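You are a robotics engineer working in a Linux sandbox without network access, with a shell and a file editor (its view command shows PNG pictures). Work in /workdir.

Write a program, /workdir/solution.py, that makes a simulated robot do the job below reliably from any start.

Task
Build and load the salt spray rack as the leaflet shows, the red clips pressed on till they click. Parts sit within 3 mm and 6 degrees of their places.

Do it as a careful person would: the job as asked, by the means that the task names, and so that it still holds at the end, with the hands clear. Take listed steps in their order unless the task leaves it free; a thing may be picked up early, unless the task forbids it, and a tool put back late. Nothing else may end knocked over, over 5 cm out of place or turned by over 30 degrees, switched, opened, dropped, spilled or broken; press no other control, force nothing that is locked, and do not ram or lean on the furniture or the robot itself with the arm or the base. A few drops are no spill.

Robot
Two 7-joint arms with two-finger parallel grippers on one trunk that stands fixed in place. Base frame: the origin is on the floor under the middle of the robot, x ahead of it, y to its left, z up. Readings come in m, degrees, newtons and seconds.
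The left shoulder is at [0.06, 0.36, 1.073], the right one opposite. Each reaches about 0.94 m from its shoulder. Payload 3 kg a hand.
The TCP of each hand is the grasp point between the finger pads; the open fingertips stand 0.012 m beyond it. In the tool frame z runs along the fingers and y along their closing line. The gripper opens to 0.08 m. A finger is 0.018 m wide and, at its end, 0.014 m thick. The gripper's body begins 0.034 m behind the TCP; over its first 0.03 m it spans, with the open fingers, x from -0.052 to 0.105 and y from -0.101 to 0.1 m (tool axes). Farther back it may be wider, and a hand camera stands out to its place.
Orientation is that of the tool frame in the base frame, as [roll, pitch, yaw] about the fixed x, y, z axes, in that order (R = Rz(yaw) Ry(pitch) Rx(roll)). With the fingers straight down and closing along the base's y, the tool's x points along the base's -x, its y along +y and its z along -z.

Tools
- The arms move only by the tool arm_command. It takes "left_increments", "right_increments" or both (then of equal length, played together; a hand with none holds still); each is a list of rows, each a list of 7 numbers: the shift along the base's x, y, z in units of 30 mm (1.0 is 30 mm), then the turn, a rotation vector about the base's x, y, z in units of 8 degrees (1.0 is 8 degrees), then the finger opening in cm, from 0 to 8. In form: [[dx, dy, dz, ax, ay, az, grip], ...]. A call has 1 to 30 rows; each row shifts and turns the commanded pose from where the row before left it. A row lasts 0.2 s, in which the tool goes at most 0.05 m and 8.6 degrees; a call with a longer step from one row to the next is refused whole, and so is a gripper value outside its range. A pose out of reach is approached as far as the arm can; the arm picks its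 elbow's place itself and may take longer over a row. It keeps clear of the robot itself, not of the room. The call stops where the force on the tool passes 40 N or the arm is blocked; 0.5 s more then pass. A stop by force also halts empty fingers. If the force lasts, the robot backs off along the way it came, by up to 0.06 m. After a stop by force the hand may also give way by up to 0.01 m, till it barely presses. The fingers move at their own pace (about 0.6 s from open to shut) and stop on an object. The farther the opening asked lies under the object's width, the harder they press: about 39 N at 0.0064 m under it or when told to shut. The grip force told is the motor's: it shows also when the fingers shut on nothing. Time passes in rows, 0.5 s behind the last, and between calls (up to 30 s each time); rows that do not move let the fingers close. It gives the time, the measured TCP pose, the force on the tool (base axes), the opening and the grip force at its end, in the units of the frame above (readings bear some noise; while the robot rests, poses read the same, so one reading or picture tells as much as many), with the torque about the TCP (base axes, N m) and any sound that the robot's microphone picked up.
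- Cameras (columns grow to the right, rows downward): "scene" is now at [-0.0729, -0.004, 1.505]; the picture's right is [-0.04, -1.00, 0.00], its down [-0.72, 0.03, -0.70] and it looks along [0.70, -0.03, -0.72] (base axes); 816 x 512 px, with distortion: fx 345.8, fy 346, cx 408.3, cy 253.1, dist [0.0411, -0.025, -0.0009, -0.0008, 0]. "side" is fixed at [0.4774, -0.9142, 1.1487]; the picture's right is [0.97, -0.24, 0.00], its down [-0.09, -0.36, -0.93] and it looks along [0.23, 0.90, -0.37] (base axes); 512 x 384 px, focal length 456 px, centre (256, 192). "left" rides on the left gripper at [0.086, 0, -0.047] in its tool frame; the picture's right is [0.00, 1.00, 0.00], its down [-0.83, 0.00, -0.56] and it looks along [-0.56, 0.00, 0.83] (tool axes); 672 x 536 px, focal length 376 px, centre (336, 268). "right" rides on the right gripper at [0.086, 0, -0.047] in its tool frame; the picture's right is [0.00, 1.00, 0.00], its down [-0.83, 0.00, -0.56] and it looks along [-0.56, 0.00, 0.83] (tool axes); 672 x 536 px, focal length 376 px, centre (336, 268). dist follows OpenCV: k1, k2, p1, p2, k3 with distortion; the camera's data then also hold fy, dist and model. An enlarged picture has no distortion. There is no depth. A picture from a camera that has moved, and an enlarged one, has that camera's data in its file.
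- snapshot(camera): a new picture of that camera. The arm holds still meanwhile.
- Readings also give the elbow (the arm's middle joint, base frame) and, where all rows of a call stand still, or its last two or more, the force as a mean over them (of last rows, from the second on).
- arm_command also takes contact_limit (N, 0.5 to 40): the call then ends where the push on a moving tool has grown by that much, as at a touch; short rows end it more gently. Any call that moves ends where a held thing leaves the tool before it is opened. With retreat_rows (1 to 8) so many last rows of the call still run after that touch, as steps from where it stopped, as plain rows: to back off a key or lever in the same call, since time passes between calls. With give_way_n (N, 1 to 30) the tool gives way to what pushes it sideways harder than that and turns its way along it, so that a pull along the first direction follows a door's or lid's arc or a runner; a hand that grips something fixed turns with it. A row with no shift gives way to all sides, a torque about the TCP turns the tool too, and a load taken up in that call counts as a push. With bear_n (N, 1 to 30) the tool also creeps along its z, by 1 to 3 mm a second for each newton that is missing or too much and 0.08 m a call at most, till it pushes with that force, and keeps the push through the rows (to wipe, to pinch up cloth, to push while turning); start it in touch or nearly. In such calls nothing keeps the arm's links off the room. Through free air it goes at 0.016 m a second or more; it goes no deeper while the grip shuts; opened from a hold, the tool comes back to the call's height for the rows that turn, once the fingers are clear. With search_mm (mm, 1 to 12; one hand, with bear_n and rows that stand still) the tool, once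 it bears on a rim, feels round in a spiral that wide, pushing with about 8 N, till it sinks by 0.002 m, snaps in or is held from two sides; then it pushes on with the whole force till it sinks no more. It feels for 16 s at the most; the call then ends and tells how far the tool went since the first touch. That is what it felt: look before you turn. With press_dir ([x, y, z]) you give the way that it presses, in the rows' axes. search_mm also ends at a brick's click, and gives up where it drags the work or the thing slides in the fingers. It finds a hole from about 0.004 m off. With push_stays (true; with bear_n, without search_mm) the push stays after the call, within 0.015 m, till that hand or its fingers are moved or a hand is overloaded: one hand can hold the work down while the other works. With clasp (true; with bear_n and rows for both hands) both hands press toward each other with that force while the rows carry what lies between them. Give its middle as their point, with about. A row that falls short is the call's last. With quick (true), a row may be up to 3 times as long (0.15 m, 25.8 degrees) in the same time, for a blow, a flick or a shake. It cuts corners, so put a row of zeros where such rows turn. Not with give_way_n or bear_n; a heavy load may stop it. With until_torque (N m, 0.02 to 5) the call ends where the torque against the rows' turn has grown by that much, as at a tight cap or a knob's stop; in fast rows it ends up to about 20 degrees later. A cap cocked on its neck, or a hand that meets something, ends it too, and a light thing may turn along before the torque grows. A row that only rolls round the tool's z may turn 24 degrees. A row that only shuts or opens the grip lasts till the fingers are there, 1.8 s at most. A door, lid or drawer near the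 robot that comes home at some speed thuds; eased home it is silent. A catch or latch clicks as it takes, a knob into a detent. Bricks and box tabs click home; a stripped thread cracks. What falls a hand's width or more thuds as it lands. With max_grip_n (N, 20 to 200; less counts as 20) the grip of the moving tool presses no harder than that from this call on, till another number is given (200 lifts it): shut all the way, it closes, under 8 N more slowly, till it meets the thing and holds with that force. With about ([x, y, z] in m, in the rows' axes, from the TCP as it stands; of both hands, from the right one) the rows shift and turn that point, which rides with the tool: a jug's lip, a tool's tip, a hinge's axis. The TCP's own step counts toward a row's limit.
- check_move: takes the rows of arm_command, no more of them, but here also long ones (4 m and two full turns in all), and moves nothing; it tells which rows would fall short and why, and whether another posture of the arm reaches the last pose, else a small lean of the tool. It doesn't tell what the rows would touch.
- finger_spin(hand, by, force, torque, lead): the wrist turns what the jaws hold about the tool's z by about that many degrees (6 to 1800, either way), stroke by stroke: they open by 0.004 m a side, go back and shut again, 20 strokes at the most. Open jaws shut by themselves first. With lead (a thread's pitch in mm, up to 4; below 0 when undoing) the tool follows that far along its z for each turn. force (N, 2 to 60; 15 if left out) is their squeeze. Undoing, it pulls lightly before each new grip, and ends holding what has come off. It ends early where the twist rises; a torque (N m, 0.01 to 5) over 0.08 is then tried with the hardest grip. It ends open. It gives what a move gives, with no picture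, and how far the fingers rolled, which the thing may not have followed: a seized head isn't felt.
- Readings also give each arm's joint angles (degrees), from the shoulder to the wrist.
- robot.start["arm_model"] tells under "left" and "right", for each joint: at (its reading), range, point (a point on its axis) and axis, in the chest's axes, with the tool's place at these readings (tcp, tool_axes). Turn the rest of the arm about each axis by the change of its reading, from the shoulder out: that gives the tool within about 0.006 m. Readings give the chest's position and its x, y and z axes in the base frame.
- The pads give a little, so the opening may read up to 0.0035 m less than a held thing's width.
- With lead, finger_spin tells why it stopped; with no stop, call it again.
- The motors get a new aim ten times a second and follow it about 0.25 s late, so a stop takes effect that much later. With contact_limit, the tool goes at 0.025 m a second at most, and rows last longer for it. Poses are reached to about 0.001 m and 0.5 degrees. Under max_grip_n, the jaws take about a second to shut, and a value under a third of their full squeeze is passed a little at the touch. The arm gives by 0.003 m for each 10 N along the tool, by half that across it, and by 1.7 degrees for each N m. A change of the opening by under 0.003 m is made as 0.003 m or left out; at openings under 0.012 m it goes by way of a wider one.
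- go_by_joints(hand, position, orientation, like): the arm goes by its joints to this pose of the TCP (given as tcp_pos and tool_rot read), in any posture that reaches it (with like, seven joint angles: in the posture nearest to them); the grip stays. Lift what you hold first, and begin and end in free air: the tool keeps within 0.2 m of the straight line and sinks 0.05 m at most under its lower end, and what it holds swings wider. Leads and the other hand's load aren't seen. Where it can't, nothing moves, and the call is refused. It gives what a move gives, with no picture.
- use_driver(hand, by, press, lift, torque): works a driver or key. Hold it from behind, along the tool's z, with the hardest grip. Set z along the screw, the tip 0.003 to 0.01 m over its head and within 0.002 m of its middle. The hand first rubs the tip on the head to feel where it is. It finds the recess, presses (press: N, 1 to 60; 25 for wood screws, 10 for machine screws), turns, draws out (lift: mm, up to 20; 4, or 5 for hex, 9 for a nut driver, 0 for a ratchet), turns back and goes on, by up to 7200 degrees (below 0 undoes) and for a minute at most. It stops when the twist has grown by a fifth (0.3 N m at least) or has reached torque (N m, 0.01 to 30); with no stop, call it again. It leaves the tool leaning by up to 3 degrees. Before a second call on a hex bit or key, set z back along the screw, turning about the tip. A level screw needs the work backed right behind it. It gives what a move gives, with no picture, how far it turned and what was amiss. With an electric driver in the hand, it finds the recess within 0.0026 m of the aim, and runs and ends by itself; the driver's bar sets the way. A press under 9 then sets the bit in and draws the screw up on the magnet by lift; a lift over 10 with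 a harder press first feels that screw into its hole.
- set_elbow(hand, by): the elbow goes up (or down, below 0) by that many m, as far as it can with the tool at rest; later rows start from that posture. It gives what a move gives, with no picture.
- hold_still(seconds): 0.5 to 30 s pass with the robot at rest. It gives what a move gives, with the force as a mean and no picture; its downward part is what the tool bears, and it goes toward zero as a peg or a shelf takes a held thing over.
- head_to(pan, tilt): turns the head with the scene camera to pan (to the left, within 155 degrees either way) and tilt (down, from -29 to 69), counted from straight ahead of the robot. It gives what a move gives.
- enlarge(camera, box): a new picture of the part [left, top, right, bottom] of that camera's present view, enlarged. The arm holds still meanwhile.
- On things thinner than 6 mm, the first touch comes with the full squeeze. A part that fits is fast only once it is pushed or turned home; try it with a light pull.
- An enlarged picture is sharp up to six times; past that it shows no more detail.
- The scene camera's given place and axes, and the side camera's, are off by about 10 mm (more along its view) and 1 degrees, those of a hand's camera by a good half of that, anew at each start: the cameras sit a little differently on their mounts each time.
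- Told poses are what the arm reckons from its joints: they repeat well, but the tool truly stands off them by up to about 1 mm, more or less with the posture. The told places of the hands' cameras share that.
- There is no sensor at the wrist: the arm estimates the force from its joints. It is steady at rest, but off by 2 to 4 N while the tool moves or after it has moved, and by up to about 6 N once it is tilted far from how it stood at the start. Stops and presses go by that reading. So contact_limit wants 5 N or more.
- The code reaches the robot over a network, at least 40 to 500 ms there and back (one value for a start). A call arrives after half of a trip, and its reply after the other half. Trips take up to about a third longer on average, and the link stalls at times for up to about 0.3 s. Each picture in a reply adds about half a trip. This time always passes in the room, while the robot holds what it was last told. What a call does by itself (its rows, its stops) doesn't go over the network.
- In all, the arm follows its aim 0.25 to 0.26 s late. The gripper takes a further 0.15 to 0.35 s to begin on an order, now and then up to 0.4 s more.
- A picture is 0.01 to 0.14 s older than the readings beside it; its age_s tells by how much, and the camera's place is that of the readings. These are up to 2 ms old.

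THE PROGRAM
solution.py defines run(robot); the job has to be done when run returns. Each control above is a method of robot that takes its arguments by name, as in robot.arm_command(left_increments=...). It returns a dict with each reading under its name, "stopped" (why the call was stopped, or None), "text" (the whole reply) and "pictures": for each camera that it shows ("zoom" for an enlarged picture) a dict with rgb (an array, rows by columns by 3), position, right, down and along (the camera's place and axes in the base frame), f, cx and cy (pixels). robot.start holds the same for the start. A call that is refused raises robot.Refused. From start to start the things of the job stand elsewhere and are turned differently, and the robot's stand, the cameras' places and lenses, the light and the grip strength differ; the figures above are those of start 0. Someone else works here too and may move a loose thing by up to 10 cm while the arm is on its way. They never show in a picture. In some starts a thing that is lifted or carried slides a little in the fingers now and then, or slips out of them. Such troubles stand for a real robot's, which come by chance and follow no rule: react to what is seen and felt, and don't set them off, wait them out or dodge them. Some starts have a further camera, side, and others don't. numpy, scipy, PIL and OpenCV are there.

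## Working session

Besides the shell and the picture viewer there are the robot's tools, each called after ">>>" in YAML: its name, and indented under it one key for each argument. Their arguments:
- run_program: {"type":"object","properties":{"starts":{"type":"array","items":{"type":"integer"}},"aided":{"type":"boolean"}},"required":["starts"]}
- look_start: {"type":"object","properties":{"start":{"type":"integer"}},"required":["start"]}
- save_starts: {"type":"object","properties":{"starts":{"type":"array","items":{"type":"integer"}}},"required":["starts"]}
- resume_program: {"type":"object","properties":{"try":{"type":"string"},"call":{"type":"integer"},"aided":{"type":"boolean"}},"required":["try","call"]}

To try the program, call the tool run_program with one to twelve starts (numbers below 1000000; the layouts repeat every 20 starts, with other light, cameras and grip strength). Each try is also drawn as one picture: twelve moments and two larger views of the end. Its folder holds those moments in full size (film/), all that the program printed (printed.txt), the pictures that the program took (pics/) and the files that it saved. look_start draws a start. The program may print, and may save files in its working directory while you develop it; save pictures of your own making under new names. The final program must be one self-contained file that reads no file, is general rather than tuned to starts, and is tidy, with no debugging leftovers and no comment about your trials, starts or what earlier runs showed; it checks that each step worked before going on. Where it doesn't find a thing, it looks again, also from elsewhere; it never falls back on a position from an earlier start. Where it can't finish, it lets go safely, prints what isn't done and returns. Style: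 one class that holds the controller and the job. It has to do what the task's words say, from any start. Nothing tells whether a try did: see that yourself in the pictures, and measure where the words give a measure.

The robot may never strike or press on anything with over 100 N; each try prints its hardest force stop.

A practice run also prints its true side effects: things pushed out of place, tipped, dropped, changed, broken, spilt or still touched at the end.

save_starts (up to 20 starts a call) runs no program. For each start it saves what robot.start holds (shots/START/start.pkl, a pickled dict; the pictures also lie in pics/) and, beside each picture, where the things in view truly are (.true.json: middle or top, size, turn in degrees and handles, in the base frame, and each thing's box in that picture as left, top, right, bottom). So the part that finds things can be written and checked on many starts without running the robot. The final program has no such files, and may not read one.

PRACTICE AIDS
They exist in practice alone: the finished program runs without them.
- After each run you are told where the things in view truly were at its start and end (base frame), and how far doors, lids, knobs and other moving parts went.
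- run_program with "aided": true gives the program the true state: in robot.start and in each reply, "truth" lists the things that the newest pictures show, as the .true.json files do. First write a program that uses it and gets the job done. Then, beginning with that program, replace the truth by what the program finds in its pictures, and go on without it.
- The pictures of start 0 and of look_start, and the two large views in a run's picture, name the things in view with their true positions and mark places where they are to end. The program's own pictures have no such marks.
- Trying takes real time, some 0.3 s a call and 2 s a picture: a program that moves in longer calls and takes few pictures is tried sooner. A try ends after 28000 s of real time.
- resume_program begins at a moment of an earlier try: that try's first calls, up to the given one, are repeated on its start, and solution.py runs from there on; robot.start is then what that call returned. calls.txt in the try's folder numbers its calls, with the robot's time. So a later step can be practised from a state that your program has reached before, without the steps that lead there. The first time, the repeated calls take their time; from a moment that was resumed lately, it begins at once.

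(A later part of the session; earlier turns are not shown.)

```bash
cd /workdir; sed -n 451,889p src/k_robot.py; cat src/z_run.py; cat dev/tail_dev.py
```

```text
            self.forget(thing, thing.pose[:3, 3])
            raise Setback(f"the {thing.kind.name} is not where it was")
        thing.pose = where

    def has_lost_hold(self):
        return self.opening(self.held.hand) < self.held.width - 5 * MM

    def measure_held(self, view, *alternatives):
        """Measures how the held part sits between the pads. Tells whether it has slid there.
        A slide along the line of sight hardly shows, so it takes more to be believed."""
        held, others = self.held, self.others()
        if self.has_lost_hold():
            raise Setback(f"the {held.thing.kind.name} slipped out")
        tool, form = self.tool(held.hand), held.thing.shape
        pads, before = tool @ PAD, held.pose
        fits = [fit([view], form, tool @ before, 3 * MM, others, errors((0.2, 0.2, 0.2), (1, 2, 1)), pads)]
        fits += [fit([view], form, tool @ p, 4 * MM, others, errors((0.4, 1.5, 0.4), (3, 2, 3)), pads) for p in alternatives]
        where, share = max(fits, key=lambda f: f[1])
        if share < 0.75:
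            slips = [pose(a * d * MM) for a in (X, Z) for d in (-6, 6, -13, 13)] + list(turn(Y, [0, -10, 10, -25, 25]))
            spot, sight = carry(inverse(tool @ before), pads[:3, 3]), unit(pads[:3, 3] - view.camera[:3, 3])
            least = max(share + 0.1, 0.62)
            for slip in slips:
                slid = fit([view], form, pads @ slip @ inverse(PAD) @ before, 5 * MM, others, errors((2, 0.3, 2), (1, 6, 1)), pads)
                credit = slid[1] - 35 * max(abs((carry(slid[0], spot) - pads[:3, 3]) @ sight) - 2 * MM, 0)
                if credit > least:
                    (where, share), least = slid, credit
        self.note("held", held.thing, view, where, share, tool @ before)
        held.pose, held.share = inverse(tool) @ where, share
        view.fingers.append(Record(shape=form, pose=where))
        return norm(carry(held.pose, form.corners) - carry(before, form.corners)).max() > 4 * MM

    def measure_rack(self, views):
        """Measures the base again with the frame on it. Tells whether it is still there."""
        frame = [self.base] + [t for t in self.seated() if any(t.kind is kind for kind in FRAME_PARTS)]
        form, others = assembly(frame, self.base.pose), self.others(*frame)
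        where, share = fit(views, form, self.base.pose, 4 * MM, others, errors((1.5, 1.5, 0.5), (0.1, 0.1, 0.1)))
        in_sight = sum(len(seen_edges(view, form, where, others).at) for view in views) > 120
        if in_sight and share < 0.58:
            wider = fit(views, form, where, 9 * MM, others, errors((5, 5, 0.4), (0.1, 0.1, 2)))
            where, share = wider if wider[1] > share + 0.15 else (where, share)
        self.note("base", self.base, views[0], where, share)
        self.move_rack(where)
        return share > 0.5 or not in_sight

    def move_rack(self, where):
        change, self.base.pose = where @ inverse(self.base.pose), where
        for thing in self.seated():
            thing.pose = change @ thing.pose

    def find_rack(self):
        """Looks for the base from several sides, in case it has been moved."""
        aim = self.base.pose[:3, 3]
        views = self.look_around(self.working, aim, 0.32, 3)
        others = self.others(self.base)
        guess = best_guess([clues(v, "grey", [], 4) for v in views], RACK_BASE, aim, self.bench)
        fits = [fit(views, BASE, start, 8 * MM, others, LEVEL * 0.02 + 1e-4) for start in (self.base.pose, guess)]
        self.move_rack(max(fits, key=lambda f: f[1])[0])

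    def hosts(self, kind, seat):
        points = carry(self.base.pose @ seat, kind.shape.edges.at)
        return [t for t in self.seated() if t.kind is kind.host and gaps(points, [t], 0.01).min() < 4 * MM]

    def seat_pose(self, kind, seat):
        """Where a seat truly is: it goes along with the parts that it is in."""
        if seat is None:
            return None
        where, shifts = self.base.pose @ seat, []
        for host in self.hosts(kind, seat):
            meant = self.base.pose @ host.seat
            mouth = carry(inverse(meant) @ where, kind.depth * Z).clip(host.shape.low, host.shape.high)
            shifts.append((carry(host.pose, mouth) - carry(meant, mouth)) * (1, 1, 0))
        return pose(np.mean(shifts, 0)) @ where if shifts else where

    def measure_seat(self, view, seat):
        """Measures the rack under the held part."""
        if not self.measure_rack([view]):
            self.find_rack()
            raise Setback("the base is not where it was")
        for host in self.hosts(self.held.thing.kind, seat):
            where, share = fit([view], host.shape, host.pose, 2 * MM, self.others(host),
                               errors((0.5, 0.5, 0.2), (0.3, 0.3, 0.3)))
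            self.note("host", host, view, where, share)
            if share > 0.5:
                host.pose = where

    def verify(self, thing, seat, views):
        """Measures a part at its seat. If it is not in place, it counts as loose or as lost."""
        meant, form, others = self.base.pose @ seat, thing.shape, self.others(thing)
        fits = [fit(views, form, thing.pose, 1.4 * MM, others, errors((0.2, 0.2, 0.1), (0.5, 0.5, 0.5))),
                fit(views, form, meant, 2.5 * MM, others, errors((0.3, 0.3, 0.1), (2, 2, 2))),
                fit(views, form, meant, 5 * MM, others, errors((0.7, 0.7, 3), (3, 3, 8))),
                *(fit(views, form, meant @ perch, 2.5 * MM, others, errors((0.5, 0.5, 0.5), (0.5, 2, 0.5)))
                  for perch in thing.kind.perches)]
        thing.pose, share = max(fits, key=lambda f: f[1] + 0.08 * is_in_place(thing.kind, f[0], meant))
        self.note("sits", thing, views[0], thing.pose, share, meant)
        thing.seat = seat if share > 0.5 and is_in_place(thing.kind, thing.pose, meant) else None
        if share <= 0.5:
            self.forget(thing, thing.pose[:3, 3])

    def note(self, *args):
        pass

    # -- Moving parts ---------------------------------------------------------------------------

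    def rise_over(self, thing, tool, opening):
        """How far a hand at a part has to rise for its fingers to be well over it."""
        top = carry(thing.pose, thing.shape.corners)[:, 2].max()
        return max(0.03, top + 0.015 - carry(tool, finger_points(opening))[:, 2].min())

    def reach_for(self, move):
        """Puts the open fingers round a part as planned."""
        hand, thing = move.hand, move.thing
        grip, rise = inverse(thing.pose) @ move.tool, self.rise_over(thing, move.tool, move.opening)
        self.travel(hand, raised(move.tool, rise), move.opening)
        self.confirm(hand, thing)
        goal = thing.pose @ grip
        self.drive(hand, self.line(self.tool(hand), raised(goal, rise - 8 * MM), 0.01)
                   + self.line(raised(goal, rise - 8 * MM), goal, 4 * MM) + [goal], contact_limit=7)
        if norm(between(self.tool(hand), goal)[:3]) > 2.5 * MM:
            self.forget(thing, thing.pose[:3, 3])
            raise Setback(f"the fingers met something beside the {thing.kind.name}")

    def draw_off(self, hand, thing, opening, axis=Z):
        """Opens the fingers and draws them off a part."""
        self.set_jaws(hand, opening)
        self.slide(hand, raised(self.tool(hand), self.rise_over(thing, self.tool(hand), opening), axis), 0.012)

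    def stroke(self, hand, tool, shift):
        """Presses the shut fingers down at a pose under the hand, and draws them along."""
        self.slide(hand, raised(tool, -3 * MM), 3 * MM, contact_limit=6)
        path = self.line(self.tool(hand), pose(shift) @ self.tool(hand), 6 * MM)
        self.drive(hand, [self.tool(hand)] * 3 + path, bear_n=8, press_dir=[0, 0, -1])
        self.slide(hand, raised(self.tool(hand), 0.04), 0.012)

    def drag(self, move):
        """Draws a part along the bench as planned."""
        self.travel(move.hand, raised(move.tool, 0.04), 0)
        self.confirm(move.hand, move.thing, 0.4)
        self.stroke(move.hand, move.tool, move.stroke)
        self.forget(move.thing, middle_of(move.thing) + move.stroke)

    def put_right(self, board):
        """Draws a board back to where it stood, if it has been pushed well away from there."""
        middle = middle_of(board)
        shift, hand = (self.homes[board.kind.name] - middle) * (1, 1, 0), self.nearer_hand(middle)
        if norm(shift) > 0.03:
            spots, tools = presses(self.arms[hand], self.room(board), board)
            if len(spots):
                tool = tools[np.argmin(100 * norm(spots - middle) + 5 * norm(lean_and_twist(tools)[0]))]
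                self.travel(hand, raised(tool, 0.025), 0)
                self.stroke(hand, tool, shift)
                self.find_board(board)

    def take(self, move):
        """Grips a part as planned and lifts it."""
        hand, thing, kind = move.hand, move.thing, move.thing.kind
        self.reach_for(move)
        self.set_jaws(hand, 0, max_grip_n=kind.squeeze)
        width, start = kind.grips.widths[move.grip], self.tool(hand)
        if not width - 4.5 * MM < self.opening(hand) < width + 3.5 * MM:
            self.set_jaws(hand, move.opening)
            self.forget(thing, thing.pose[:3, 3])
            raise Setback(f"the fingers did not close well on the {kind.name}")
        as_it_lay, pinch = inverse(start) @ thing.pose, kind.twins[move.twin] @ kind.grips.tools[move.grip]
        self.held = Record(hand=hand, thing=thing, seat=move.seat, grip=move.grip, width=width,
                           pose=squared(as_it_lay, pinch, 1), share=0, setbacks=0,
                           origin=Record(tool=start, opening=move.opening))
        clear = raised(start, 0.05)
        if not self.drive(hand, self.line(start, raised(start, 0.02), 5 * MM)
                          + self.line(raised(start, 0.02), clear, 0.015) + [clear] * 2):
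            raise Setback(f"the {kind.name} did not come up")
        self.measure_held(self.look(hand), *[squared(as_it_lay, pinch, share) for share in (0, 0.5) if move.give])

    def put(self):
        """Puts the held part into its seat, or else down on its way there."""
        held = self.held
        move = plan_putting(self.arms, self.room(), held, self.seat_pose(held.thing.kind, held.seat))
        self.note("put", move)
        if move is None:
            self.put_back()
            raise Setback(f"the {held.thing.kind.name} could go nowhere in that grip")
        (self.insert if move.seated else self.park)(move)

    def put_back(self):
        """Puts the held part down where it was taken."""
        hand, origin = self.held.hand, self.held.origin
        self.travel(hand, raised(origin.tool, 0.03))
        self.slide(hand, origin.tool, 2.5 * MM, contact_limit=6)
        self.let_go(origin.opening)

    def let_go(self, opening, axis=Z):
        hand, thing = self.held.hand, self.held.thing
        thing.pose, self.held = self.tool(hand) @ self.held.pose, None
        self.draw_off(hand, thing, opening, axis)

    def park(self, move):
        """Puts the held part down on the bench."""
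        held, hand = self.held, self.held.hand
        where = move.tool @ held.pose
        self.travel(hand, raised(move.tool, 0.02))
        if self.measure_held(self.look(hand)):
            raise Setback(f"the {held.thing.kind.name} slid in the fingers")
        goal = where @ inverse(held.pose)
        self.slide(hand, goal, 2.5 * MM, contact_limit=6)
        if self.tool(hand)[2, 3] > goal[2, 3] + 6 * MM and held.setbacks < 3 or self.has_lost_hold():
            raise Setback(f"the {held.thing.kind.name} did not get down to the bench")
        self.let_go(move.opening)
        held.thing.pose = move.goal

    def insert(self, move):
        """Puts the held part into its seat, and checks it there."""
        held, hand, thing, kind = self.held, self.held.hand, self.held.thing, self.held.thing.kind
        relation, axis = inverse(move.goal) @ move.tool @ held.pose, move.goal[:3, 2]
        depth = kind.depth - move.lift
        self.travel(hand, raised(move.tool, depth + 0.012, axis))
        view = self.look(hand)
        if self.measure_held(view) or not is_held_well(held):
            raise Setback(f"the {kind.name} slid in the fingers")
        self.measure_seat(view, held.seat)
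        goal = self.seat_pose(kind, held.seat) @ relation @ inverse(held.pose)
        self.slide(hand, raised(goal, depth + 4 * MM, axis), 2 * MM)
        self.sounds, unloaded = "", self.force(hand)
        if self.work_in(goal, axis, depth) > 4.5 * MM and not self.clicked() or self.has_lost_hold():
            self.slide(hand, raised(self.tool(hand), depth + 0.01, axis), 5 * MM)
            raise Setback(f"the {kind.name} did not go in")
        if kind is CLIPS:
            self.press(hand)
        self.relax(hand, axis, unloaded)
        self.let_go(move.opening, axis)
        if thing.shape is BOLT and held.width < HEAD_WIDTH * MM:
            self.square_head(hand, thing, held.seat)
        if kind is CLIPS and not self.clicked():
            self.press_with_tips(hand, thing)
        view = self.look(hand)
        self.measure_rack([view])
        if kind is CLIPS and self.clicked():
            thing.seat, thing.pose = held.seat, self.base.pose @ held.seat
        else:
            self.verify(thing, held.seat, [view])
            if kind is CLIPS and thing.seat is not None:
                self.doubts.append("a clip is in place, but no click was heard")

    def sink(self, goal, axis):
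        """Lowers the held part along an axis to a goal's level, going along with what guides it
        aside. Returns by how much it stays short."""
        hand, before = self.held.hand, np.inf
        for _ in range(5):
            arrived = self.slide(hand, goal, 2.5 * MM, contact_limit=10)
            short = between(goal, self.tool(hand))[:3] @ axis
            self.note("inserted", short, between(self.tool(hand), goal))
            if arrived or not 1.5 * MM < short < before - 0.7 * MM or self.has_lost_hold():
                break
            goal, before = pose(self.tool(hand)[:3, 3] - short * axis, goal[:3, :3]), short
        return short

    def work_in(self, goal, axis, depth):
        """Gets the held part down into its seat, feeling for the mouth if it lands on the rim.
        Returns by how much it stays short."""
        hand, short = self.held.hand, self.sink(goal, axis)
        if self.held.thing.kind is BARS:
            for shift in BAR_SHIFTS @ self.base.pose[:3, :3].T:
                if short > 4.5 * MM and not self.has_lost_hold():
                    above = raised(goal, short + 3 * MM)
                    self.drive(hand, [raised(self.tool(hand), 3 * MM)] * 2 + [pose(shift) @ above] * 3)
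                    short = self.sink(pose(shift) @ goal, axis)
        elif short > max(depth - 3 * MM, 4.5 * MM) and not self.has_lost_hold():
            self.drive(hand, [self.tool(hand)] * 2, bear_n=9, search_mm=4, press_dir=(-axis).tolist())
            short = between(goal, self.tool(hand))[:3] @ axis
< truncated lines 270-276 >
...nd, kind.grips, kind.gives[:1], bolt.pose[None], 5 * MM)
        if move := cheapest(options, np.where(kind.grips.widths[options.grip] < HEAD_WIDTH * MM, np.inf, 0)):
            self.travel(hand, raised(move.tool, 0.03), move.opening)
            self.verify(bolt, seat, [self.look(hand)])
            if any(t is bolt for t in self.things) and self.slide(hand, move.tool, 4 * MM, contact_limit=7):
                self.set_jaws(hand, 0, max_grip_n=GENTLE_GRIP)
            self.draw_off(hand, bolt, move.opening)

    def relax(self, hand, axis, unloaded):
        """Takes back what a hand still pushes along an axis."""
        push = (self.force(hand) - unloaded) @ axis
        if push > 4:
            self.slide(hand, raised(self.tool(hand), (push - 2) / ARM_STIFFNESS, axis), 4 * MM)

    def clicked(self):
        return "snap" in self.sounds or "click" in self.sounds

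    def press(self, hand):
        """Presses straight down, harder each time, till there is a click."""
        for step, limit in ((2 * MM, dict(contact_limit=30)), (2 * MM, {}), (6 * MM, {})):
            if not self.clicked():
                self.slide(hand, raised(self.tool(hand), -0.04), step, **limit)

    def press_with_tips(self, hand, clip):
        """Presses on the middle of a clip with the shut fingers."""
        self.set_jaws(hand, 0)
        start, tips = self.tool(hand), carry(self.tool(hand), finger_points(0))
        tip = tips[tips[:, 2] < tips[:, 2].min() + MM].mean(0)
        self.slide(hand, pose(carry(clip.pose, (CLIP.high[2] + 3 * MM) * Z) - tip) @ start, 5 * MM)
        self.press(hand)
        self.slide(hand, raised(start, 0.02), 0.01)

    def recover(self):
        """Notes where the working hand has failed, lifts it, and gives up a part that it has lost."""
        spot = self.tool(self.working)
        self.snags.append(spot)
        self.slide(self.working, raised(spot, 0.03), 0.01)
        if self.held and self.has_lost_hold():
            thing, self.held = self.held.thing, None
            self.forget(thing, spot[:3, 3])
        elif self.held:
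            self.held.setbacks += 1

    # -- The job --------------------------------------------------------------------------------

    def open_seats(self, step):
        return [(kind, seat) for kind, seat in step if not any(t.seat is seat for t in self.things)]

    def plan(self, thing, seat, gone=()):
        """The way to take a part for a seat, or just to put it aside, were some things gone; or None."""
        move = plan_taking(self.arms, self.room(thing, *gone), thing, self.seat_pose(thing.kind, seat))
        return move and Record(seat=seat, act=self.take, **vars(move))

    def plan_easing(self, thing, seat):
        """For a part that is hard to take: a move that puts a neighbour aside or drags the part
        to a better place; or None."""
        points = carry(thing.pose, thing.shape.edges.at)
        apart = [(gaps(points, [t], 0.12).min(), t) for t in self.loose() if t is not thing]
        neighbours = [t for gap, t in sorted(apart, key=lambda a: a[0]) if gap < 0.12]
        if neighbours and is_easy(self.plan(thing, seat, neighbours)):
            culprits = [t for t in neighbours if is_easy(self.plan(thing, seat, [t]))]
            for neighbour in culprits or neighbours[:2]:
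                if is_easy(move := self.plan(neighbour, None)):
                    return move
        move = plan_dragging(self.arms, self.room(thing), thing)
        return move and Record(act=self.drag, **vars(move))

    def handiest(self, wishes):
        """The best move toward one of some wishes, each a part and its seat; or None."""
        best = None
        for thing, seat in wishes:
            if best and best.cost < 2 * REGRIP_COST and best.seat is not seat:
                break
            best = min(filter(None, (best, self.plan(thing, seat))), key=lambda move: move.cost, default=None)
        if is_easy(best):
            return best
        for thing, seat in [(best.thing, best.seat)] if best else {id(wish[0]): wish for wish in wishes[::-1]}.values():
            move = self.plan_easing(thing, seat)
            if move and (not best or move.act != self.drag or self.is_worth_dragging(move)):
                return move
        return best

    def is_worth_dragging(self, move):
        thing = move.thing
        return thing.kind.twins is not ROUND and move.cost + 5 < taking_cost(self.arms, self.room(thing), thing)

    def is_on_base(self, thing):
        points = carry(inverse(self.base.pose) @ thing.pose, thing.shape.edges.at)
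        return (np.abs(points[:, :2]) < BASE.high[:2]).all(1).any()

    def is_clear(self, kind, seat, thing):
        """Whether no loose part but one lies in or over a seat."""
        points = carry(self.base.pose @ seat, kind.shape.skin) + np.array([0, kind.depth + 0.01])[:, None, None] * Z
        return gaps(points, [t for t in self.loose() if t is not thing], 0.01).min() > 2 * MM

    def choose(self, seats):
        """Plans the next move: for a part that lies on the base, else for the handiest for some seats."""
        for kind in PARTS * 2:
            lacking = any(kind is k for k, _ in seats) and not self.loose(kind)
            if self.missing(kind) and (lacking or kind.name in self.last_seen):
                self.search(kind)
        wishes = [(thing, seat) for kind, seat in seats for thing in self.loose(kind) if self.is_clear(kind, seat, thing)]
        for thing in filter(self.is_on_base, self.loose()):
            own = sorted((w for w in wishes if w[0] is thing), key=lambda w: norm((self.base.pose @ w[1] - thing.pose)[:3, 3]))
            if move := self.handiest(own or [(thing, None)]):
                return move
        if move := self.handiest(wishes):
            return move
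        raise Stuck(f"no {seats[0][0].name} can be found and taken")

    def do_step(self, step):
        """Fills the seats of one of the leaflet's steps."""
        self.snags = []
        for _ in range(4 * len(step) + 14):
            if not self.open_seats(step):
                return
            try:
                if not self.held:
                    move = self.choose(self.open_seats(step))
                    self.note("take", move)
                    move.act(move)
                if self.held:
                    self.put()
            except Setback as setback:
                self.note("setback", setback)
                self.recover()
        if self.open_seats(step):
            raise Stuck(f"a {self.open_seats(step)[0][0].name} does not go into its place")

    def inspect(self):
        """Looks the loaded rack over. Tells whether all its load is still in place."""
        middle = carry(self.base.pose, 0.05 * Z)
        views = self.look_around(self.nearer_hand(middle), middle, 0.3, 3)
        self.measure_rack(views)
        for thing in self.seated():
            if not any(thing.kind is kind for kind in FRAME_PARTS):
                self.verify(thing, thing.seat, views)
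        return not any(map(self.open_seats, STEPS))

    def build(self):
        self.survey()
        for _ in range(3):
            for step in STEPS:
                self.do_step(step)
            for board in self.boards():
                self.put_right(board)
            if self.inspect():
                return
        raise Stuck("the parts do not stay in their places")

    def finish(self):
        """Puts down what is still held, and takes the hands away."""
        with suppress(Setback):
            if self.held:
                self.put_back()
        for hand in sorted(HANDS, key=lambda hand: hand != self.working):
            with suppress(Setback):
                self.withdraw(hand)

    def report(self):
        undone = [kind.name for step in STEPS for kind, _ in self.open_seats(step)]
        print("Not in place: " + ", ".join(undone) if undone else "All parts are in place.")
        for doubt in self.doubts:
            print("Trouble:", doubt)


def run(robot):
    builder = RackBuilder(robot)
    try:
        builder.build()
    except (Stuck, Setback, robot.Refused) as trouble:
        builder.doubts.append(str(trouble))
    builder.finish()
    builder.report()
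import pickle, time, os, json, traceback
CFG=json.load(open('/workdir/tmp/cfg.json'))
KINDS={k.name:k for k in BOARDS+CLUTTER+PARTS+[RACK_BASE]}
SEATS=[s for step in STEPS for _,s in step]
LOG=open('log.txt','w')
def log(*a,show=False):
    print(*a,file=LOG,flush=True)
    if show: print(*a)
def fmt(d): return '%s %s'%(np.round(d[:3]*1000,1),np.round(d[3:]/DEG,1))
class Wrap:
    def __init__(s,robot,n=0): s.r=robot; s.n=n; s.start=robot.start; s.Refused=robot.Refused; s.pic=None; s.truth=None
    def __getattr__(s,name):
        f=getattr(s.r,name)
        def call(**k):
            r=f(**k); s.n+=1
            if r.get('truth'): s.truth=r['truth']
            if name=='enlarge': s.pic=r['pictures']['zoom']
            else:
                h='left' if 'left_increments' in k or k.get('hand')=='left' else 'right'
                extra=[l for l in r['text'].split('\n') if not l.startswith(('left_','right_','left ','right ','time','chest','head'))]
                log('  #%d %.0fs %s %s n=%d %s'%(s.n,r['time'],name[:5],h[0],len(k.get(h+'_increments',[])),{a:b for a,b in k.items() if 'incre' not in a} or ''),'pos',r[h+'_tcp_pos'],'F',r[h+'_wrist_force'],'op',r[h+'_opening'],'gf',r[h+'_grasp_force'],'j',np.round(r[h+'_joint angles']).astype(int).tolist(),'|',(r['stopped'] or '')[:110],r.get('heard',''),' '.join(e for e in extra if 'stop' not in e and 'heard' not in e)[:300])
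            return r
        return call
class Dev(RackBuilder):
    def snap(s):
        return dict(things=[(t.kind.name,t.pose,None if t.seat is None else [i for i,q in enumerate(SEATS) if q is t.seat][0]) for t in s.things if hasattr(t,'kind')],
            lenses={h:dict(vars(l)) for h,l in s.lenses.items()},offsets=dict(s.offsets),jaws=dict(s.jaws),working=s.working,bench=s.bench,sizes=s.sizes,last_seen=dict(s.last_seen),
            homes=s.homes,held=s.held and s.held.pose,n=s.robot.n,start0=s.start0)
    def unsnap(s,d):
        s.things=[Record(kind=KINDS[n],shape=KINDS[n].shape,pose=p,seat=None if i is None else SEATS[i]) for n,p,i in d['things']]; s.base=s.things[0]
        s.lenses={h:Record(**l) for h,l in d['lenses'].items()}
        for k in('offsets','jaws','working','bench','sizes','last_seen'): setattr(s,k,d[k])
        s.homes=d.get('homes') or {b.kind.name:middle_of(b) for b in s.boards()}
    def checkpoint(s):
        pickle.dump(s.snap(),open('ck%d.pkl'%s.robot.n,'wb')); log('CHECKPOINT',s.robot.n)
    def look(s,hand,points=None):
        v=super().look(hand,points); v.n=s.robot.n
        d=s.snap(); d.pop('start0'); pic=dict(s.robot.pic); rgb=pic.pop('rgb')
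        cv2.imwrite('v%d.png'%v.n,rgb[...,::-1])
        pickle.dump(dict(d,pic=pic,hand=hand,fingers=[f.pose for f in v.fingers],truth=s.robot.truth),open('v%d.pkl'%v.n,'wb'))
        log('  #%d look %s off %s'%(v.n,hand[0],fmt(s.offsets[hand])))
        return v
    def note(s,what,*a):
        if what=='recheck':
            if a[3]<0.6 or a[0].kind.fixture: log('   recheck %s share %.2f moved %s'%(a[0].kind.name,a[3],fmt(between(a[0].pose,a[2]))))
        elif what in('confirm','held','base','host','sits'):
            t,v,where,share=a[:4]; ref=a[4] if len(a)>4 else t.pose; c=pose((t.shape.low+t.shape.high)/2)
            log('   %s %s share %.2f moved %s'%(what,t.kind.name,share,fmt(between(ref@c,where@c))))
            pickle.dump((what,t.kind.name,where),open('v%d.fits'%v.n,'ab'))
        elif what in('take','put'):
            m=a[0]
            if what=='take' and m.act.__name__=='drag':
                log('DRAG',m.hand[0],m.thing.kind.name,'cost %.0f'%m.cost,np.round(m.tool[:3,3],3),np.round(m.stroke*1000),'l%.0f'%(norm(lean_and_twist(m.tool)[0])/DEG)); return
            log(what.upper(),m and '%s %s cost %.1f lean %.0f give %s lift %.1f open %.0f at %s'%(getattr(m,'hand',''),m.thing.kind.name if what=='take' else 'seat' if m.seated else 'park',m.cost,norm(lean_and_twist(m.tool)[0])/DEG,m.give,m.lift*1000,m.opening*1000,np.round(m.tool[:3,3],3)))
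        elif what=='inserted': log('   inserted short %.1f miss %s'%(a[0]*1000,fmt(a[1])))
        else: log(what.upper(),'#%d'%s.robot.n,*a,show=True)
    luck=None; carrying=False
    def put(s):
        s.carrying=True
        try: super().put()
        finally: s.carrying=False
    def cross(s,hand,goal,opening=None):
        if s.luck is None: s.luck=np.random.default_rng(int(abs(s.start0['left_tcp_pos'][0])*1e4+s.lenses['left'].f*100)+CFG.get('seed',0)); s.drops={}
        if s.held and s.carrying:
            name=s.held.thing.kind.name; s.carrying=False
            if s.luck.random()<CFG.get('drop',{}).get(name.split()[-1],0)*0.5**s.drops.get(name,0):
                s.drops[name]=s.drops.get(name,0)+1
                route=s.route(hand,goal,0); k=int(s.luck.random()*len(route))
                rows=s.line(s.tool(hand),route[0],0.03)+[p for a,b in zip(route[:k],route[1:k+1]) for p in s.line(a,b,0.04)]
                s.drive(hand,rows+rows[-1:]); s.set_jaws(hand,min(0.08,s.opening(hand)+0.008)); s.drive(hand,[s.tool(hand)]*2); s.set_jaws(hand,0)
                log('DROPPED',name,np.round(s.tool(hand)[:3,3],3),'op',s.opening(hand),show=True)
                raise Setback('test drop')
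        return super().cross(hand,goal,opening)
    def survey(s):
        if s.base is None:
            super().survey(); log('survey done, missing',[k.name for k in KINDS.values() if s.missing(k)],show=True)
    def choose(s,seats):
        s.checkpoint()
        if len(s.seated())>=CFG.get('stop',99): raise Stuck('stop')
        return super().choose(seats)
    def do_step(s,step):
        if [i for i,q in enumerate(STEPS) if q is step][0] not in CFG.get('skip',[]): super().do_step(step)
    def inspect(s):
        s.checkpoint()
        return super().inspect() or bool(CFG.get('skip'))
def run(robot):
    t0=time.time()
    ck=CFG.get('resume') and 'arm_model' not in robot.start or CFG.get('force')
    if ck:
        d=pickle.load(open(CFG['resume'],'rb')); w=Wrap(robot,d['n']); w.start=d['start0']
        b=Dev(w); b.start0=d['start0']; b.unsnap(d); b.state=robot.start if 'left_tcp_pos' in robot.start else w.hold_still(seconds=0.5)
    else:
        b=Dev(Wrap(robot)); b.start0={k:v for k,v in robot.start.items() if k!='pictures'}
        b.start0['pictures']={k:dict(rgb=np.zeros(p['rgb'].shape[:2]+(0,)),f=p['f']) for k,p in robot.start['pictures'].items()}
    try: b.build()
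    except Stuck as e: log('STUCK',e,show=True)
    except Exception: log(traceback.format_exc(),show=True)
    b.finish()
    if b.doubts: log(b.doubts,show=True)
    log('seated %d of 15, calls %d, sim %.0f s, real %.0f s'%(sum(t.seat is not None for t in b.things if hasattr(t,'seat')),b.robot.n,b.state['time'],time.time()-t0),show=True)
```

```bash
cd /workdir; sed -n 712,730p src/k_robot.py; python dev/build.py tail_dev; python -c "import ast;ast.parse(open('solution.py').read())"; cp -r src tmp/src_v8; cat dev/s.sh
```

```text
            for shift in BAR_SHIFTS @ self.base.pose[:3, :3].T:
                if short > 4.5 * MM and not self.has_lost_hold():
                    above = raised(goal, short + 3 * MM)
                    self.drive(hand, [raised(self.tool(hand), 3 * MM)] * 2 + [pose(shift) @ above] * 3)
                    short = self.sink(pose(shift) @ goal, axis)
        elif short > max(depth - 3 * MM, 4.5 * MM) and not self.has_lost_hold():
            self.drive(hand, [self.tool(hand)] * 2, bear_n=9, search_mm=4, press_dir=(-axis).tolist())
            short = between(goal, self.tool(hand))[:3] @ axis
            self.note("inserted", short, between(self.tool(hand), goal))
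        return short

    def square_head(self, hand, bolt, seat):
        """Turns the head of a bolt in its hole square to the rack, by closing the fingers on it."""
        bolt.pose, kind = self.seat_pose(bolt.kind, seat), bolt.kind
        options = rate(self.arms[hand], self.room(bolt), kind, kind.grips, kind.gives[:1], bolt.pose[None], 5 * MM)
        if move := cheapest(options, np.where(kind.grips.widths[options.grip] < HEAD_WIDTH * MM, np.inf, 0)):
            self.travel(hand, raised(move.tool, 0.03), move.opening)
            self.verify(bolt, seat, [self.look(hand)])
            if any(t is bolt for t in self.things) and self.slide(hand, move.tool, 4 * MM, contact_limit=7):
#!/bin/bash
python sm.py "$@" | sed 's/<host[^>]*>//g; s/STOP([a-z]* hand): it sank[^)]*)/SANK/g; s/STOP([a-z]* hand): it felt[^)]*)/FELT/g' | cut -c1-${W:-380}
```

>>> run_program:
  starts: [122,123,129,131,134]

```text
start 122: the program ran to its end; ended at 961 s after 380 calls; force stops 0; side effects: none; picture: runs/029_start122/film.png
truly, at the start (base frame, m): rack cheek middle [0.697, 0.305, 0.785], turned -88.0 degrees; hanger bar middle [0.805, 0.254, 0.764], turned -97.0 degrees; rack cheek middle [0.699, 0.24, 0.785], turned -88.0 degrees; hanger bar middle [0.868, 0.226, 0.764], turned -88.0 degrees; zinc sample bolt middle [0.584, -0.323, 0.766], turned 166.0 degrees; zinc sample bolt middle [0.686, -0.45, 0.766], turned -126.0 degrees; passivated sample bolt middle [0.671, -0.172, 0.748], turned 64.0 degrees; passivated sample bolt middle [0.725, -0.208, 0.774], turned 89.0 degrees; oxide sample bolt middle [0.74, -0.313, 0.774], turned -104.0 degrees; oxide sample bolt middle [0.629, -0.297, 0.774], turned 68.0 degrees; fog collector middle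 [0.785, -0.24, 0.778], turned -90.0 degrees; fog funnel middle [0.919, -0.331, 0.771], turned -154.0 degrees; reference panel middle [0.785, -0.378, 0.783], turned -90.0 degrees; locking clip middle [0.606, 0.198, 0.748], turned -2.0 degrees; locking clip middle [0.62, 0.071, 0.748], turned -39.0 degrees; specimen board middle [0.75, -0.31, 0.756], turned -90.0 degrees
truly, at the end (base frame, m): rack cheek middle [0.819, 0.035, 0.791], turned 90.0 degrees; hanger bar middle [0.792, -0.05, 0.822], turned -90.0 degrees; rack cheek middle [0.818, -0.135, 0.791], turned -90.0 degrees; hanger bar middle [0.844, -0.05, 0.822], turned -90.0 degrees; zinc sample bolt middle [0.844, 0.0, 0.81], turned 149.0 degrees; zinc sample bolt middle [0.792, -0.001, 0.81], turned -31.0 degrees; passivated sample bolt middle [0.791, -0.05, 0.81], turned -152.0 degrees; passivated sample bolt middle [0.844, -0.05, 0.81], turned 89.0 degrees; oxide sample bolt middle [0.844, -0.101, 0.81], turned 149.0 degrees; oxide sample bolt middle [0.792, -0.1, 0.81], turned 30.0 degrees; fog collector middle [0.73, 0.02, 0.784], turned -53.0 degrees; fog funnel middle [0.73, 0.02, 0.81], turned -118.0 degrees; reference panel middle [0.735, -0.105, 0.79], turned -90.0 degrees; locking clip middle [0.818, -0.135, 0.83], turned 90.0 degrees; locking clip middle [0.819, 0.035, 0.83], turned 90.0 degrees
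survey done, missing []
SETBACK #226 the black bolt did not come up
SETBACK #250 the yellow bolt is not where it was
SETBACK #284 the yellow bolt did not go in
SETBACK #294 the yellow bolt did not go in
SETBACK #302 the yellow bolt is not where it was
seated 15 of 15, calls 380, sim 961 s, real 1223 s

start 123: the program ran to its end; ended at 834 s after 333 calls; force stops 0; side effects: none; picture: runs/029_start123/film.png
truly, at the start (base frame, m): rack cheek middle [0.669, 0.388, 0.785], turned -95.0 degrees; hanger bar middle [0.748, 0.299, 0.763], turned -103.0 degrees; rack cheek middle [0.663, 0.323, 0.785], turned -95.0 degrees; hanger bar middle [0.872, 0.346, 0.752], turned 72.0 degrees; zinc sample bolt middle [0.623, -0.307, 0.774], turned -55.0 degrees; zinc sample bolt middle [0.645, -0.385, 0.766], turned -21.0 degrees; passivated sample bolt middle [0.628, -0.212, 0.774], turned 20.0 degrees; passivated sample bolt middle [0.664, -0.153, 0.774], turned 4.0 degrees; oxide sample bolt middle [0.664, -0.251, 0.774], turned -88.0 degrees; oxide sample bolt middle [0.862, -0.279, 0.748], turned -58.0 degrees; fog collector middle [0.732, -0.178, 0.778], turned -88.0 degrees; fog funnel middle [0.824, -0.226, 0.779], turned 31.0 degrees; reference panel middle [0.737, -0.316, 0.783], turned -88.0 degrees; locking clip middle [0.652, 0.264, 0.763], turned -95.0 degrees; locking clip middle [0.599, 0.18, 0.748], turned 81.0 degrees; specimen board middle [0.699, -0.249, 0.756], turned -88.0 degrees
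truly, at the end (base frame, m): rack cheek middle [0.768, 0.085, 0.791], turned 90.0 degrees; hanger bar middle [0.793, 0.001, 0.822], turned -90.0 degrees; rack cheek middle [0.768, -0.085, 0.791], turned 90.0 degrees; hanger bar middle [0.741, 0.001, 0.822], turned -90.0 degrees; zinc sample bolt middle [0.741, 0.051, 0.81], turned -149.0 degrees; zinc sample bolt middle [0.793, 0.051, 0.81], turned 30.0 degrees; passivated sample bolt middle [0.793, 0.0, 0.81], turned 30.0 degrees; passivated sample bolt middle [0.741, 0.001, 0.81], turned 30.0 degrees; oxide sample bolt middle [0.794, -0.05, 0.81], turned -30.0 degrees; oxide sample bolt middle [0.742, -0.05, 0.81], turned -151.0 degrees; fog collector middle [0.68, 0.07, 0.784], turned -125.0 degrees; fog funnel middle [0.68, 0.07, 0.81], turned -95.0 degrees; reference panel middle [0.686, -0.055, 0.79], turned 90.0 degrees; locking clip middle [0.768, -0.085, 0.83], turned 90.0 degrees; locking clip middle [0.768, 0.085, 0.83], turned -90.0 degrees
survey done, missing []
SETBACK #200 the yellow bolt did not come up
seated 15 of 15, calls 333, sim 834 s, real 1058 s

start 129: the program ran to its end; ended at 822 s after 302 calls; force stops 0; side effects: none; picture: runs/029_start129/film.png
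truly, at the start (base frame, m): rack cheek middle [0.661, 0.305, 0.785], turned -84.0 degrees; hanger bar middle [0.779, 0.232, 0.764], turned -84.0 degrees; rack cheek middle [0.667, 0.24, 0.785], turned -84.0 degrees; hanger bar middle [0.881, 0.242, 0.757], turned 126.0 degrees; zinc sample bolt middle [0.587, -0.292, 0.766], turned -45.0 degrees; zinc sample bolt middle [0.74, -0.369, 0.774], turned 161.0 degrees; passivated sample bolt middle [0.633, -0.178, 0.766], turned 40.0 degrees; passivated sample bolt middle [0.736, -0.254, 0.774], turned -117.0 degrees; oxide sample bolt middle [0.769, -0.304, 0.774], turned 160.0 degrees; oxide sample bolt middle [0.831, -0.37, 0.774], turned -162.0 degrees; fog collector middle [0.785, -0.24, 0.778], turned -90.0 degrees; fog funnel middle [0.946, -0.275, 0.771], turned -79.0 degrees; reference panel middle [0.785, -0.378, 0.783], turned -90.0 degrees; locking clip middle [0.78, 0.366, 0.748], turned 71.0 degrees; locking clip middle [0.631, -0.032, 0.748], turned 160.0 degrees; specimen board middle [0.75, -0.31, 0.756], turned -90.0 degrees
truly, at the end (base frame, m): rack cheek middle [0.817, 0.035, 0.791], turned 90.0 degrees; hanger bar middle [0.843, -0.05, 0.822], turned 90.0 degrees; rack cheek middle [0.817, -0.135, 0.791], turned -90.0 degrees; hanger bar middle [0.791, -0.051, 0.822], turned 90.0 degrees; zinc sample bolt middle [0.843, 0.0, 0.81], turned -31.0 degrees; zinc sample bolt middle [0.791, -0.002, 0.81], turned -150.0 degrees; passivated sample bolt middle [0.844, -0.05, 0.81], turned -150.0 degrees; passivated sample bolt middle [0.791, -0.052, 0.81], turned -90.0 degrees; oxide sample bolt middle [0.844, -0.1, 0.81], turned -150.0 degrees; oxide sample bolt middle [0.79, -0.102, 0.81],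 turned -90.0 degrees; fog collector middle [0.729, 0.02, 0.784], turned 13.0 degrees; fog funnel middle [0.729, 0.021, 0.811], turned -56.0 degrees; reference panel middle [0.735, -0.105, 0.79], turned -90.0 degrees; locking clip middle [0.817, 0.035, 0.83], turned -90.0 degrees; locking clip middle [0.817, -0.135, 0.83], turned -90.0 degrees
survey done, missing []
seated 15 of 15, calls 302, sim 822 s, real 1046 s

start 131: the program ran to its end; ended at 913 s after 374 calls; force stops 0; side effects: none; picture: runs/029_start131/film.png
truly, at the start (base frame, m): rack cheek middle [0.696, 0.449, 0.785], turned -88.0 degrees; hanger bar middle [0.807, 0.405, 0.764], turned 81.0 degrees; rack cheek middle [0.699, 0.384, 0.785], turned -88.0 degrees; hanger bar middle [0.908, 0.423, 0.752], turned 109.0 degrees; zinc sample bolt middle [0.686, -0.3, 0.748], turned -65.0 degrees; zinc sample bolt middle [0.749, -0.301, 0.766], turned 95.0 degrees; passivated sample bolt middle [0.645, -0.018, 0.766], turned 18.0 degrees; passivated sample bolt middle [0.74, -0.043, 0.753], turned -162.0 degrees; oxide sample bolt middle [0.716, -0.134, 0.774], turned -1.0 degrees; oxide sample bolt middle [0.685, -0.181, 0.774], turned -125.0 degrees; fog collector middle [0.785, -0.09, 0.778], turned -90.0 degrees; fog funnel middle [0.868, -0.255, 0.779], turned 1.0 degrees; reference panel middle [0.785, -0.228, 0.783], turned -90.0 degrees; locking clip middle [0.696, 0.324, 0.763], turned -88.0 degrees; locking clip middle [0.624, 0.235, 0.75], turned -106.0 degrees; frame board middle [0.764, 0.366, 0.751], turned -88.0 degrees
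truly, at the end (base frame, m): rack cheek middle [0.818, 0.015, 0.791], turned 90.0 degrees; hanger bar middle [0.843, 0.1, 0.822], turned 90.0 degrees; rack cheek middle [0.818, 0.185, 0.791], turned -90.0 degrees; hanger bar middle [0.792, 0.099, 0.822], turned 90.0 degrees; zinc sample bolt middle [0.843, 0.15, 0.81], turned -91.0 degrees; zinc sample bolt middle [0.791, 0.149, 0.81], turned 150.0 degrees; passivated sample bolt middle [0.843, 0.1, 0.81], turned -148.0 degrees; passivated sample bolt middle [0.792, 0.099, 0.81], turned 30.0 degrees; oxide sample bolt middle [0.791, 0.049, 0.81], turned 31.0 degrees; oxide sample bolt middle [0.843, 0.05, 0.81], turned -90.0 degrees; fog collector middle [0.73, 0.17, 0.784], turned -101.0 degrees; fog funnel middle [0.73, 0.17, 0.811], turned 36.0 degrees; reference panel middle [0.736, 0.045, 0.79], turned -90.0 degrees; locking clip middle [0.818, 0.015, 0.83], turned 90.0 degrees; locking clip middle [0.818, 0.185, 0.83], turned 90.0 degrees
survey done, missing []
SETBACK #102 the hand was stopped on its way
SETBACK #243 the yellow bolt slid in the fingers
SETBACK #270 the zinc bolt is not where it was
SETBACK #317 the panel is not where it was
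seated 15 of 15, calls 374, sim 913 s, real 1160 s

start 134: the program ran to its end; ended at 946 s after 375 calls; force stops 0; side effects: none; picture: runs/029_start134/film.png
truly, at the start (base frame, m): rack cheek middle [0.677, 0.426, 0.785], turned -85.0 degrees; hanger bar middle [0.794, 0.351, 0.764], turned -85.0 degrees; rack cheek middle [0.683, 0.362, 0.785], turned -85.0 degrees; hanger bar middle [0.935, 0.327, 0.746], turned 75.0 degrees; zinc sample bolt middle [0.815, -0.273, 0.774], turned 66.0 degrees; zinc sample bolt middle [0.685, -0.311, 0.774], turned -16.0 degrees; passivated sample bolt middle [0.672, -0.149, 0.774], turned -8.0 degrees; passivated sample bolt middle [0.715, -0.14, 0.774], turned -90.0 degrees; oxide sample bolt middle [0.732, -0.244, 0.774], turned 93.0 degrees; oxide sample bolt middle [0.593, -0.081, 0.766], turned -93.0 degrees; fog collector middle [0.761, -0.114, 0.778], turned 2.0 degrees; fog funnel middle [0.893, -0.252, 0.757], turned 176.0 degrees; reference panel middle [0.785, -0.278, 0.783], turned -90.0 degrees; locking clip middle [0.608, 0.275, 0.752], turned -175.0 degrees; locking clip middle [0.635, 0.177, 0.748], turned 91.0 degrees; specimen board middle [0.75, -0.21, 0.756], turned -90.0 degrees
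truly, at the end (base frame, m): rack cheek middle [0.818, 0.135, 0.791], turned -90.0 degrees; hanger bar middle [0.844, 0.05, 0.822], turned 90.0 degrees; rack cheek middle [0.818, -0.035, 0.791], turned 90.0 degrees; hanger bar middle [0.792, 0.049, 0.822], turned -90.0 degrees; zinc sample bolt middle [0.843, 0.101, 0.81], turned -90.0 degrees; zinc sample bolt middle [0.792, 0.099, 0.81], turned 29.0 degrees; passivated sample bolt middle [0.844, 0.05, 0.81], turned 30.0 degrees; passivated sample bolt middle [0.793, 0.049, 0.81], turned -90.0 degrees; oxide sample bolt middle [0.844, 0.0, 0.81], turned 150.0 degrees; oxide sample bolt middle [0.792, -0.002, 0.81], turned 150.0 degrees; fog collector middle [0.73, 0.12, 0.784], turned 3.0 degrees; fog funnel middle [0.73, 0.12, 0.811], turned 144.0 degrees; reference panel middle [0.736, -0.005, 0.79], turned -90.0 degrees; locking clip middle [0.818, 0.135, 0.83], turned 90.0 degrees; locking clip middle [0.818, -0.035, 0.83], turned -90.0 degrees
survey done, missing []
SETBACK #171 the clip is not where it was
SETBACK #337 the fingers did not close well on the funnel
seated 15 of 15, calls 375, sim 946 s, real 1225 s
```

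```bash
cd /workdir/dev; export OMP_NUM_THREADS=1; W=420 ./s.sh 029
```

```text
== 029_start122
 survey done, missing []
#66 l bar c2.8 l30 (0.809,0.281) | seat l30  short 10.3 short 0.7
#80 l bar c21.4 l13 g-8 (0.868,0.226) <held 0.91 0.5mm 5deg> | park l11 (0.656,-0.031)
#93 r bar c7.4 l30 (0.655,0.016) | seat l30  
#148 r clip c3.8 l50 (0.641,-0.041) | seat l40 short 2.8 snap(Fz 4.0)
#164 l zinc bolt c4.2 l30 (0.582,-0.322) <confirm 0.91 3.1mm 3deg> | seat l32 <base 0.74 1.6mm 0deg>
#221 r black bolt c2.8 l20 (0.629,-0.298) LEFT@[0.6293, -0.2968, 0.8452] SETBACK #226 the black bolt did not come up
#246 l yellow bolt c19.9 l28 (0.671,-0.169) <confirm 0.08 2.3mm 0deg> SETBACK #250 the yellow bolt is not where it was
#251 <recheck frame board share 0.59> r yellow bolt c14.1 l47 (0.621,-0.114) <held 0.79 1.9mm 21deg> | seat l19 short 18.8 short 18.7 SANK short 12.2 SETBACK #284 the yellow bolt did not go in | seat l17 short 11.8 short 10.1 short 7.7 short 6.7 short 6.0 SETBACK #294 the yellow bolt did not go in | park l15 (0.646,-0.132) <held 0.21 0.1mm 1deg>
#300 r yellow bolt c2.4 l5 (0.653,-0.13) <confirm 0.20 2.4mm 1deg> SETBACK #302 the yellow bolt is not where it was
#371 <sits collector 0.89 2.2mm 1deg> seated 15 of 15, calls 380, sim 961 s, real 1223 s
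== 029_start123
 survey done, missing []
#67 l bar c3.3 l20 g-4 (0.755,0.344) <held 0.92 0.3mm 4deg> | seat l10 
#80 l bar c6.7 l18 g-8 (0.858,0.303) | seat l20 
#95 l clip c1.1 l25 (0.653,0.264) | seat l26  snap(Fz 4.0)
#125 r clip c3.9 l50 (0.698,-0.408) | seat l40 short 2.9 snap(Fz 2.9)
#195 r yellow bolt c2.0 l0 (0.664,-0.152) <confirm 0.91 1.3mm 7deg> LEFT@[0.665, -0.1526, 0.843] SETBACK #200 the yellow bolt did not come up
#201 r yellow bolt c3.4 l5 (0.663,-0.15) | seat l4 <sits yellow bolt 0.56 0.9mm 15deg>
#220 l yellow bolt c4.8 l4 (0.741,-0.) <confirm 0.85 1.9mm 10deg> | seat l5
#298 r collector c0.2 l10 (0.732,-0.179) | seat l9 <sits collector 0.91 2.3mm 0deg>
#324 <sits collector 0.86 2.4mm 1deg> <sits zinc bolt 0.63 1.0mm 2deg> seated 15 of 15, calls 333, sim 834 s, real 1058 s
== 029_start129
 survey done, missing []
#37 r cheek c3.6 l30 (0.665,0.241) <confirm 0.94 2.3mm 1deg> | seat l30
#90 r bar c12.0 l30 g-4 (0.625,-0.109) <held 0.92 0.3mm 4deg> | park l30 (0.743,-0.512)
#104 r bar c8.4 l30 (0.703,-0.533) | seat l29  
#147 l clip c24.4 l30 (0.755,0.38) <confirm 0.87 2.2mm 1deg> | park l61 (0.663,0.382)
#160 l clip c3.8 l50 (0.661,0.396) | seat l40 <base 0.92 1.5mm 0deg> snap(Fz 3.2)
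#174 l zinc bolt c3.9 l30 (0.586,-0.29) <confirm 0.93 2.1mm 4deg> | seat l32
#187 r yellow bolt c2.7 l20 (0.634,-0.177) | seat l20 <sits yellow bolt 0.81 2.7mm 1deg>
#255 r panel c0.3 l20 (0.784,-0.377) | seat l1 <sits panel 0.85 2.7mm 2deg>
#268 r collector c0.0 l0 (0.785,-0.24) | seat l1 <sits collector 0.91 2.3mm 1deg>
#281 r funnel c3.9 l40 (0.943,-0.274) | seat l40 
#294 <sits panel 0.76 2.6mm 2deg> <sits collector 0.86 3.3mm 1deg> <sits zinc bolt 0.64 1.4mm 2deg> seated 15 of 15, calls 302, sim 822 s, real 1046 s
== 029_start131
 survey done, missing []
#95 l bar c35.0 l14 g18 (0.887,0.488) <held 0.73 1.9mm 15deg> | seat l18 LEFT@[0.821, 0.2745, 0.871] SETBACK #102 the hand was stopped on its way
#103 <recheck frame board share 0.22> l bar c5.2 l20 g-4 (0.871,0.323) <held 0.94 0.7mm 5deg> | seat l30
#129 l clip c0.7 l20 (0.696,0.325) <confirm 0.93 7.2mm 2deg> | seat l20  snap(Fz 2.6)
#158 l clip c4.6 l50 (0.64,0.169) | seat l40 short 2.6 snap(Fz 4.2)
#177 l yellow bolt c2.3 l15 (0.645,-0.017) | seat l15 short 39.4 short 39.3 SANK short -1.9
#235 r yellow bolt c14.9 l36 (0.743,-0.356) | seat l49 <held 0.75 5.8mm 3deg> SETBACK #243 the yellow bolt slid in the fingers | park l40 (0.745,-0.319)
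#249 r yellow bolt c15.4 l37 (0.744,-0.323) <confirm 0.60 1.7mm 1deg> | seat l50
#268 r zinc bolt c31.2 l6 (0.687,-0.303) <confirm 0.01 0.8mm 0deg> SETBACK #270 the zinc bolt is not where it was
#290 l zinc bolt c14.2 l36 (0.636,0.001) | seat l49 <sits zinc bolt 0.71 1.2mm 11deg>
#313 r panel c0.8 l29 (0.784,-0.228) <confirm 0.52 0.7mm 0deg> SETBACK #317 the panel is not where it was
#364 seated 15 of 15, calls 374, sim 913 s, real 1160 s
== 029_start134
 survey done, missing []
#66 l bar c6.5 l30 (0.799,0.305) | seat l30 short 2.8 <sits bar 0.95 7.2mm 5deg>
#94 DRAG l bar cost 43 [0.916 0.251 0.768] [-12. 115.   0.] l31
#100 DRAG l bar cost 93 [0.909 0.348 0.769] [-26.  30.   0.] l28
#111 <recheck frame board share 0.17> l bar c9.5 l22 g8 (0.894,0.446) <held 0.90 0.3mm 9deg> | seat l22  
#153 l clip c3.9 l50 (0.655,0.121) | seat l40 short 3.0 snap(Fz 2.8)
#169 l clip c22.8 l39 g4 (0.624,0.251) <confirm 0.37 1.5mm 1deg> SETBACK #171 the clip is not where it was
#189 l clip c4.6 l45 g4 (0.693,0.485) | seat l45 short 3.6 snap(Fz 4.3)
#260 r black bolt c3.9 l10 (0.593,-0.082) | seat l9 <base 0.79 1.8mm 0deg>
#276 r zinc bolt c17.6 l0 (0.815,-0.274) <confirm 0.91 1.2mm 6deg> | park l1 (0.655,0.069)
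#318 r collector c0.7 l20 (0.76,-0.115) | seat l20 <sits collector 0.89 2.9mm 1deg>
#332 r funnel c26.0 l19 g5 (0.896,-0.231) SETBACK #337 the fingers did not close well on the funnel
#338 <recheck specimen board share 0.30> r funnel c3.8 l20 (0.883,-0.209) | seat l50 
#364 <base 0.79 1.5mm 0deg> seated 15 of 15, calls 375, sim 946 s, real 1225 s
```

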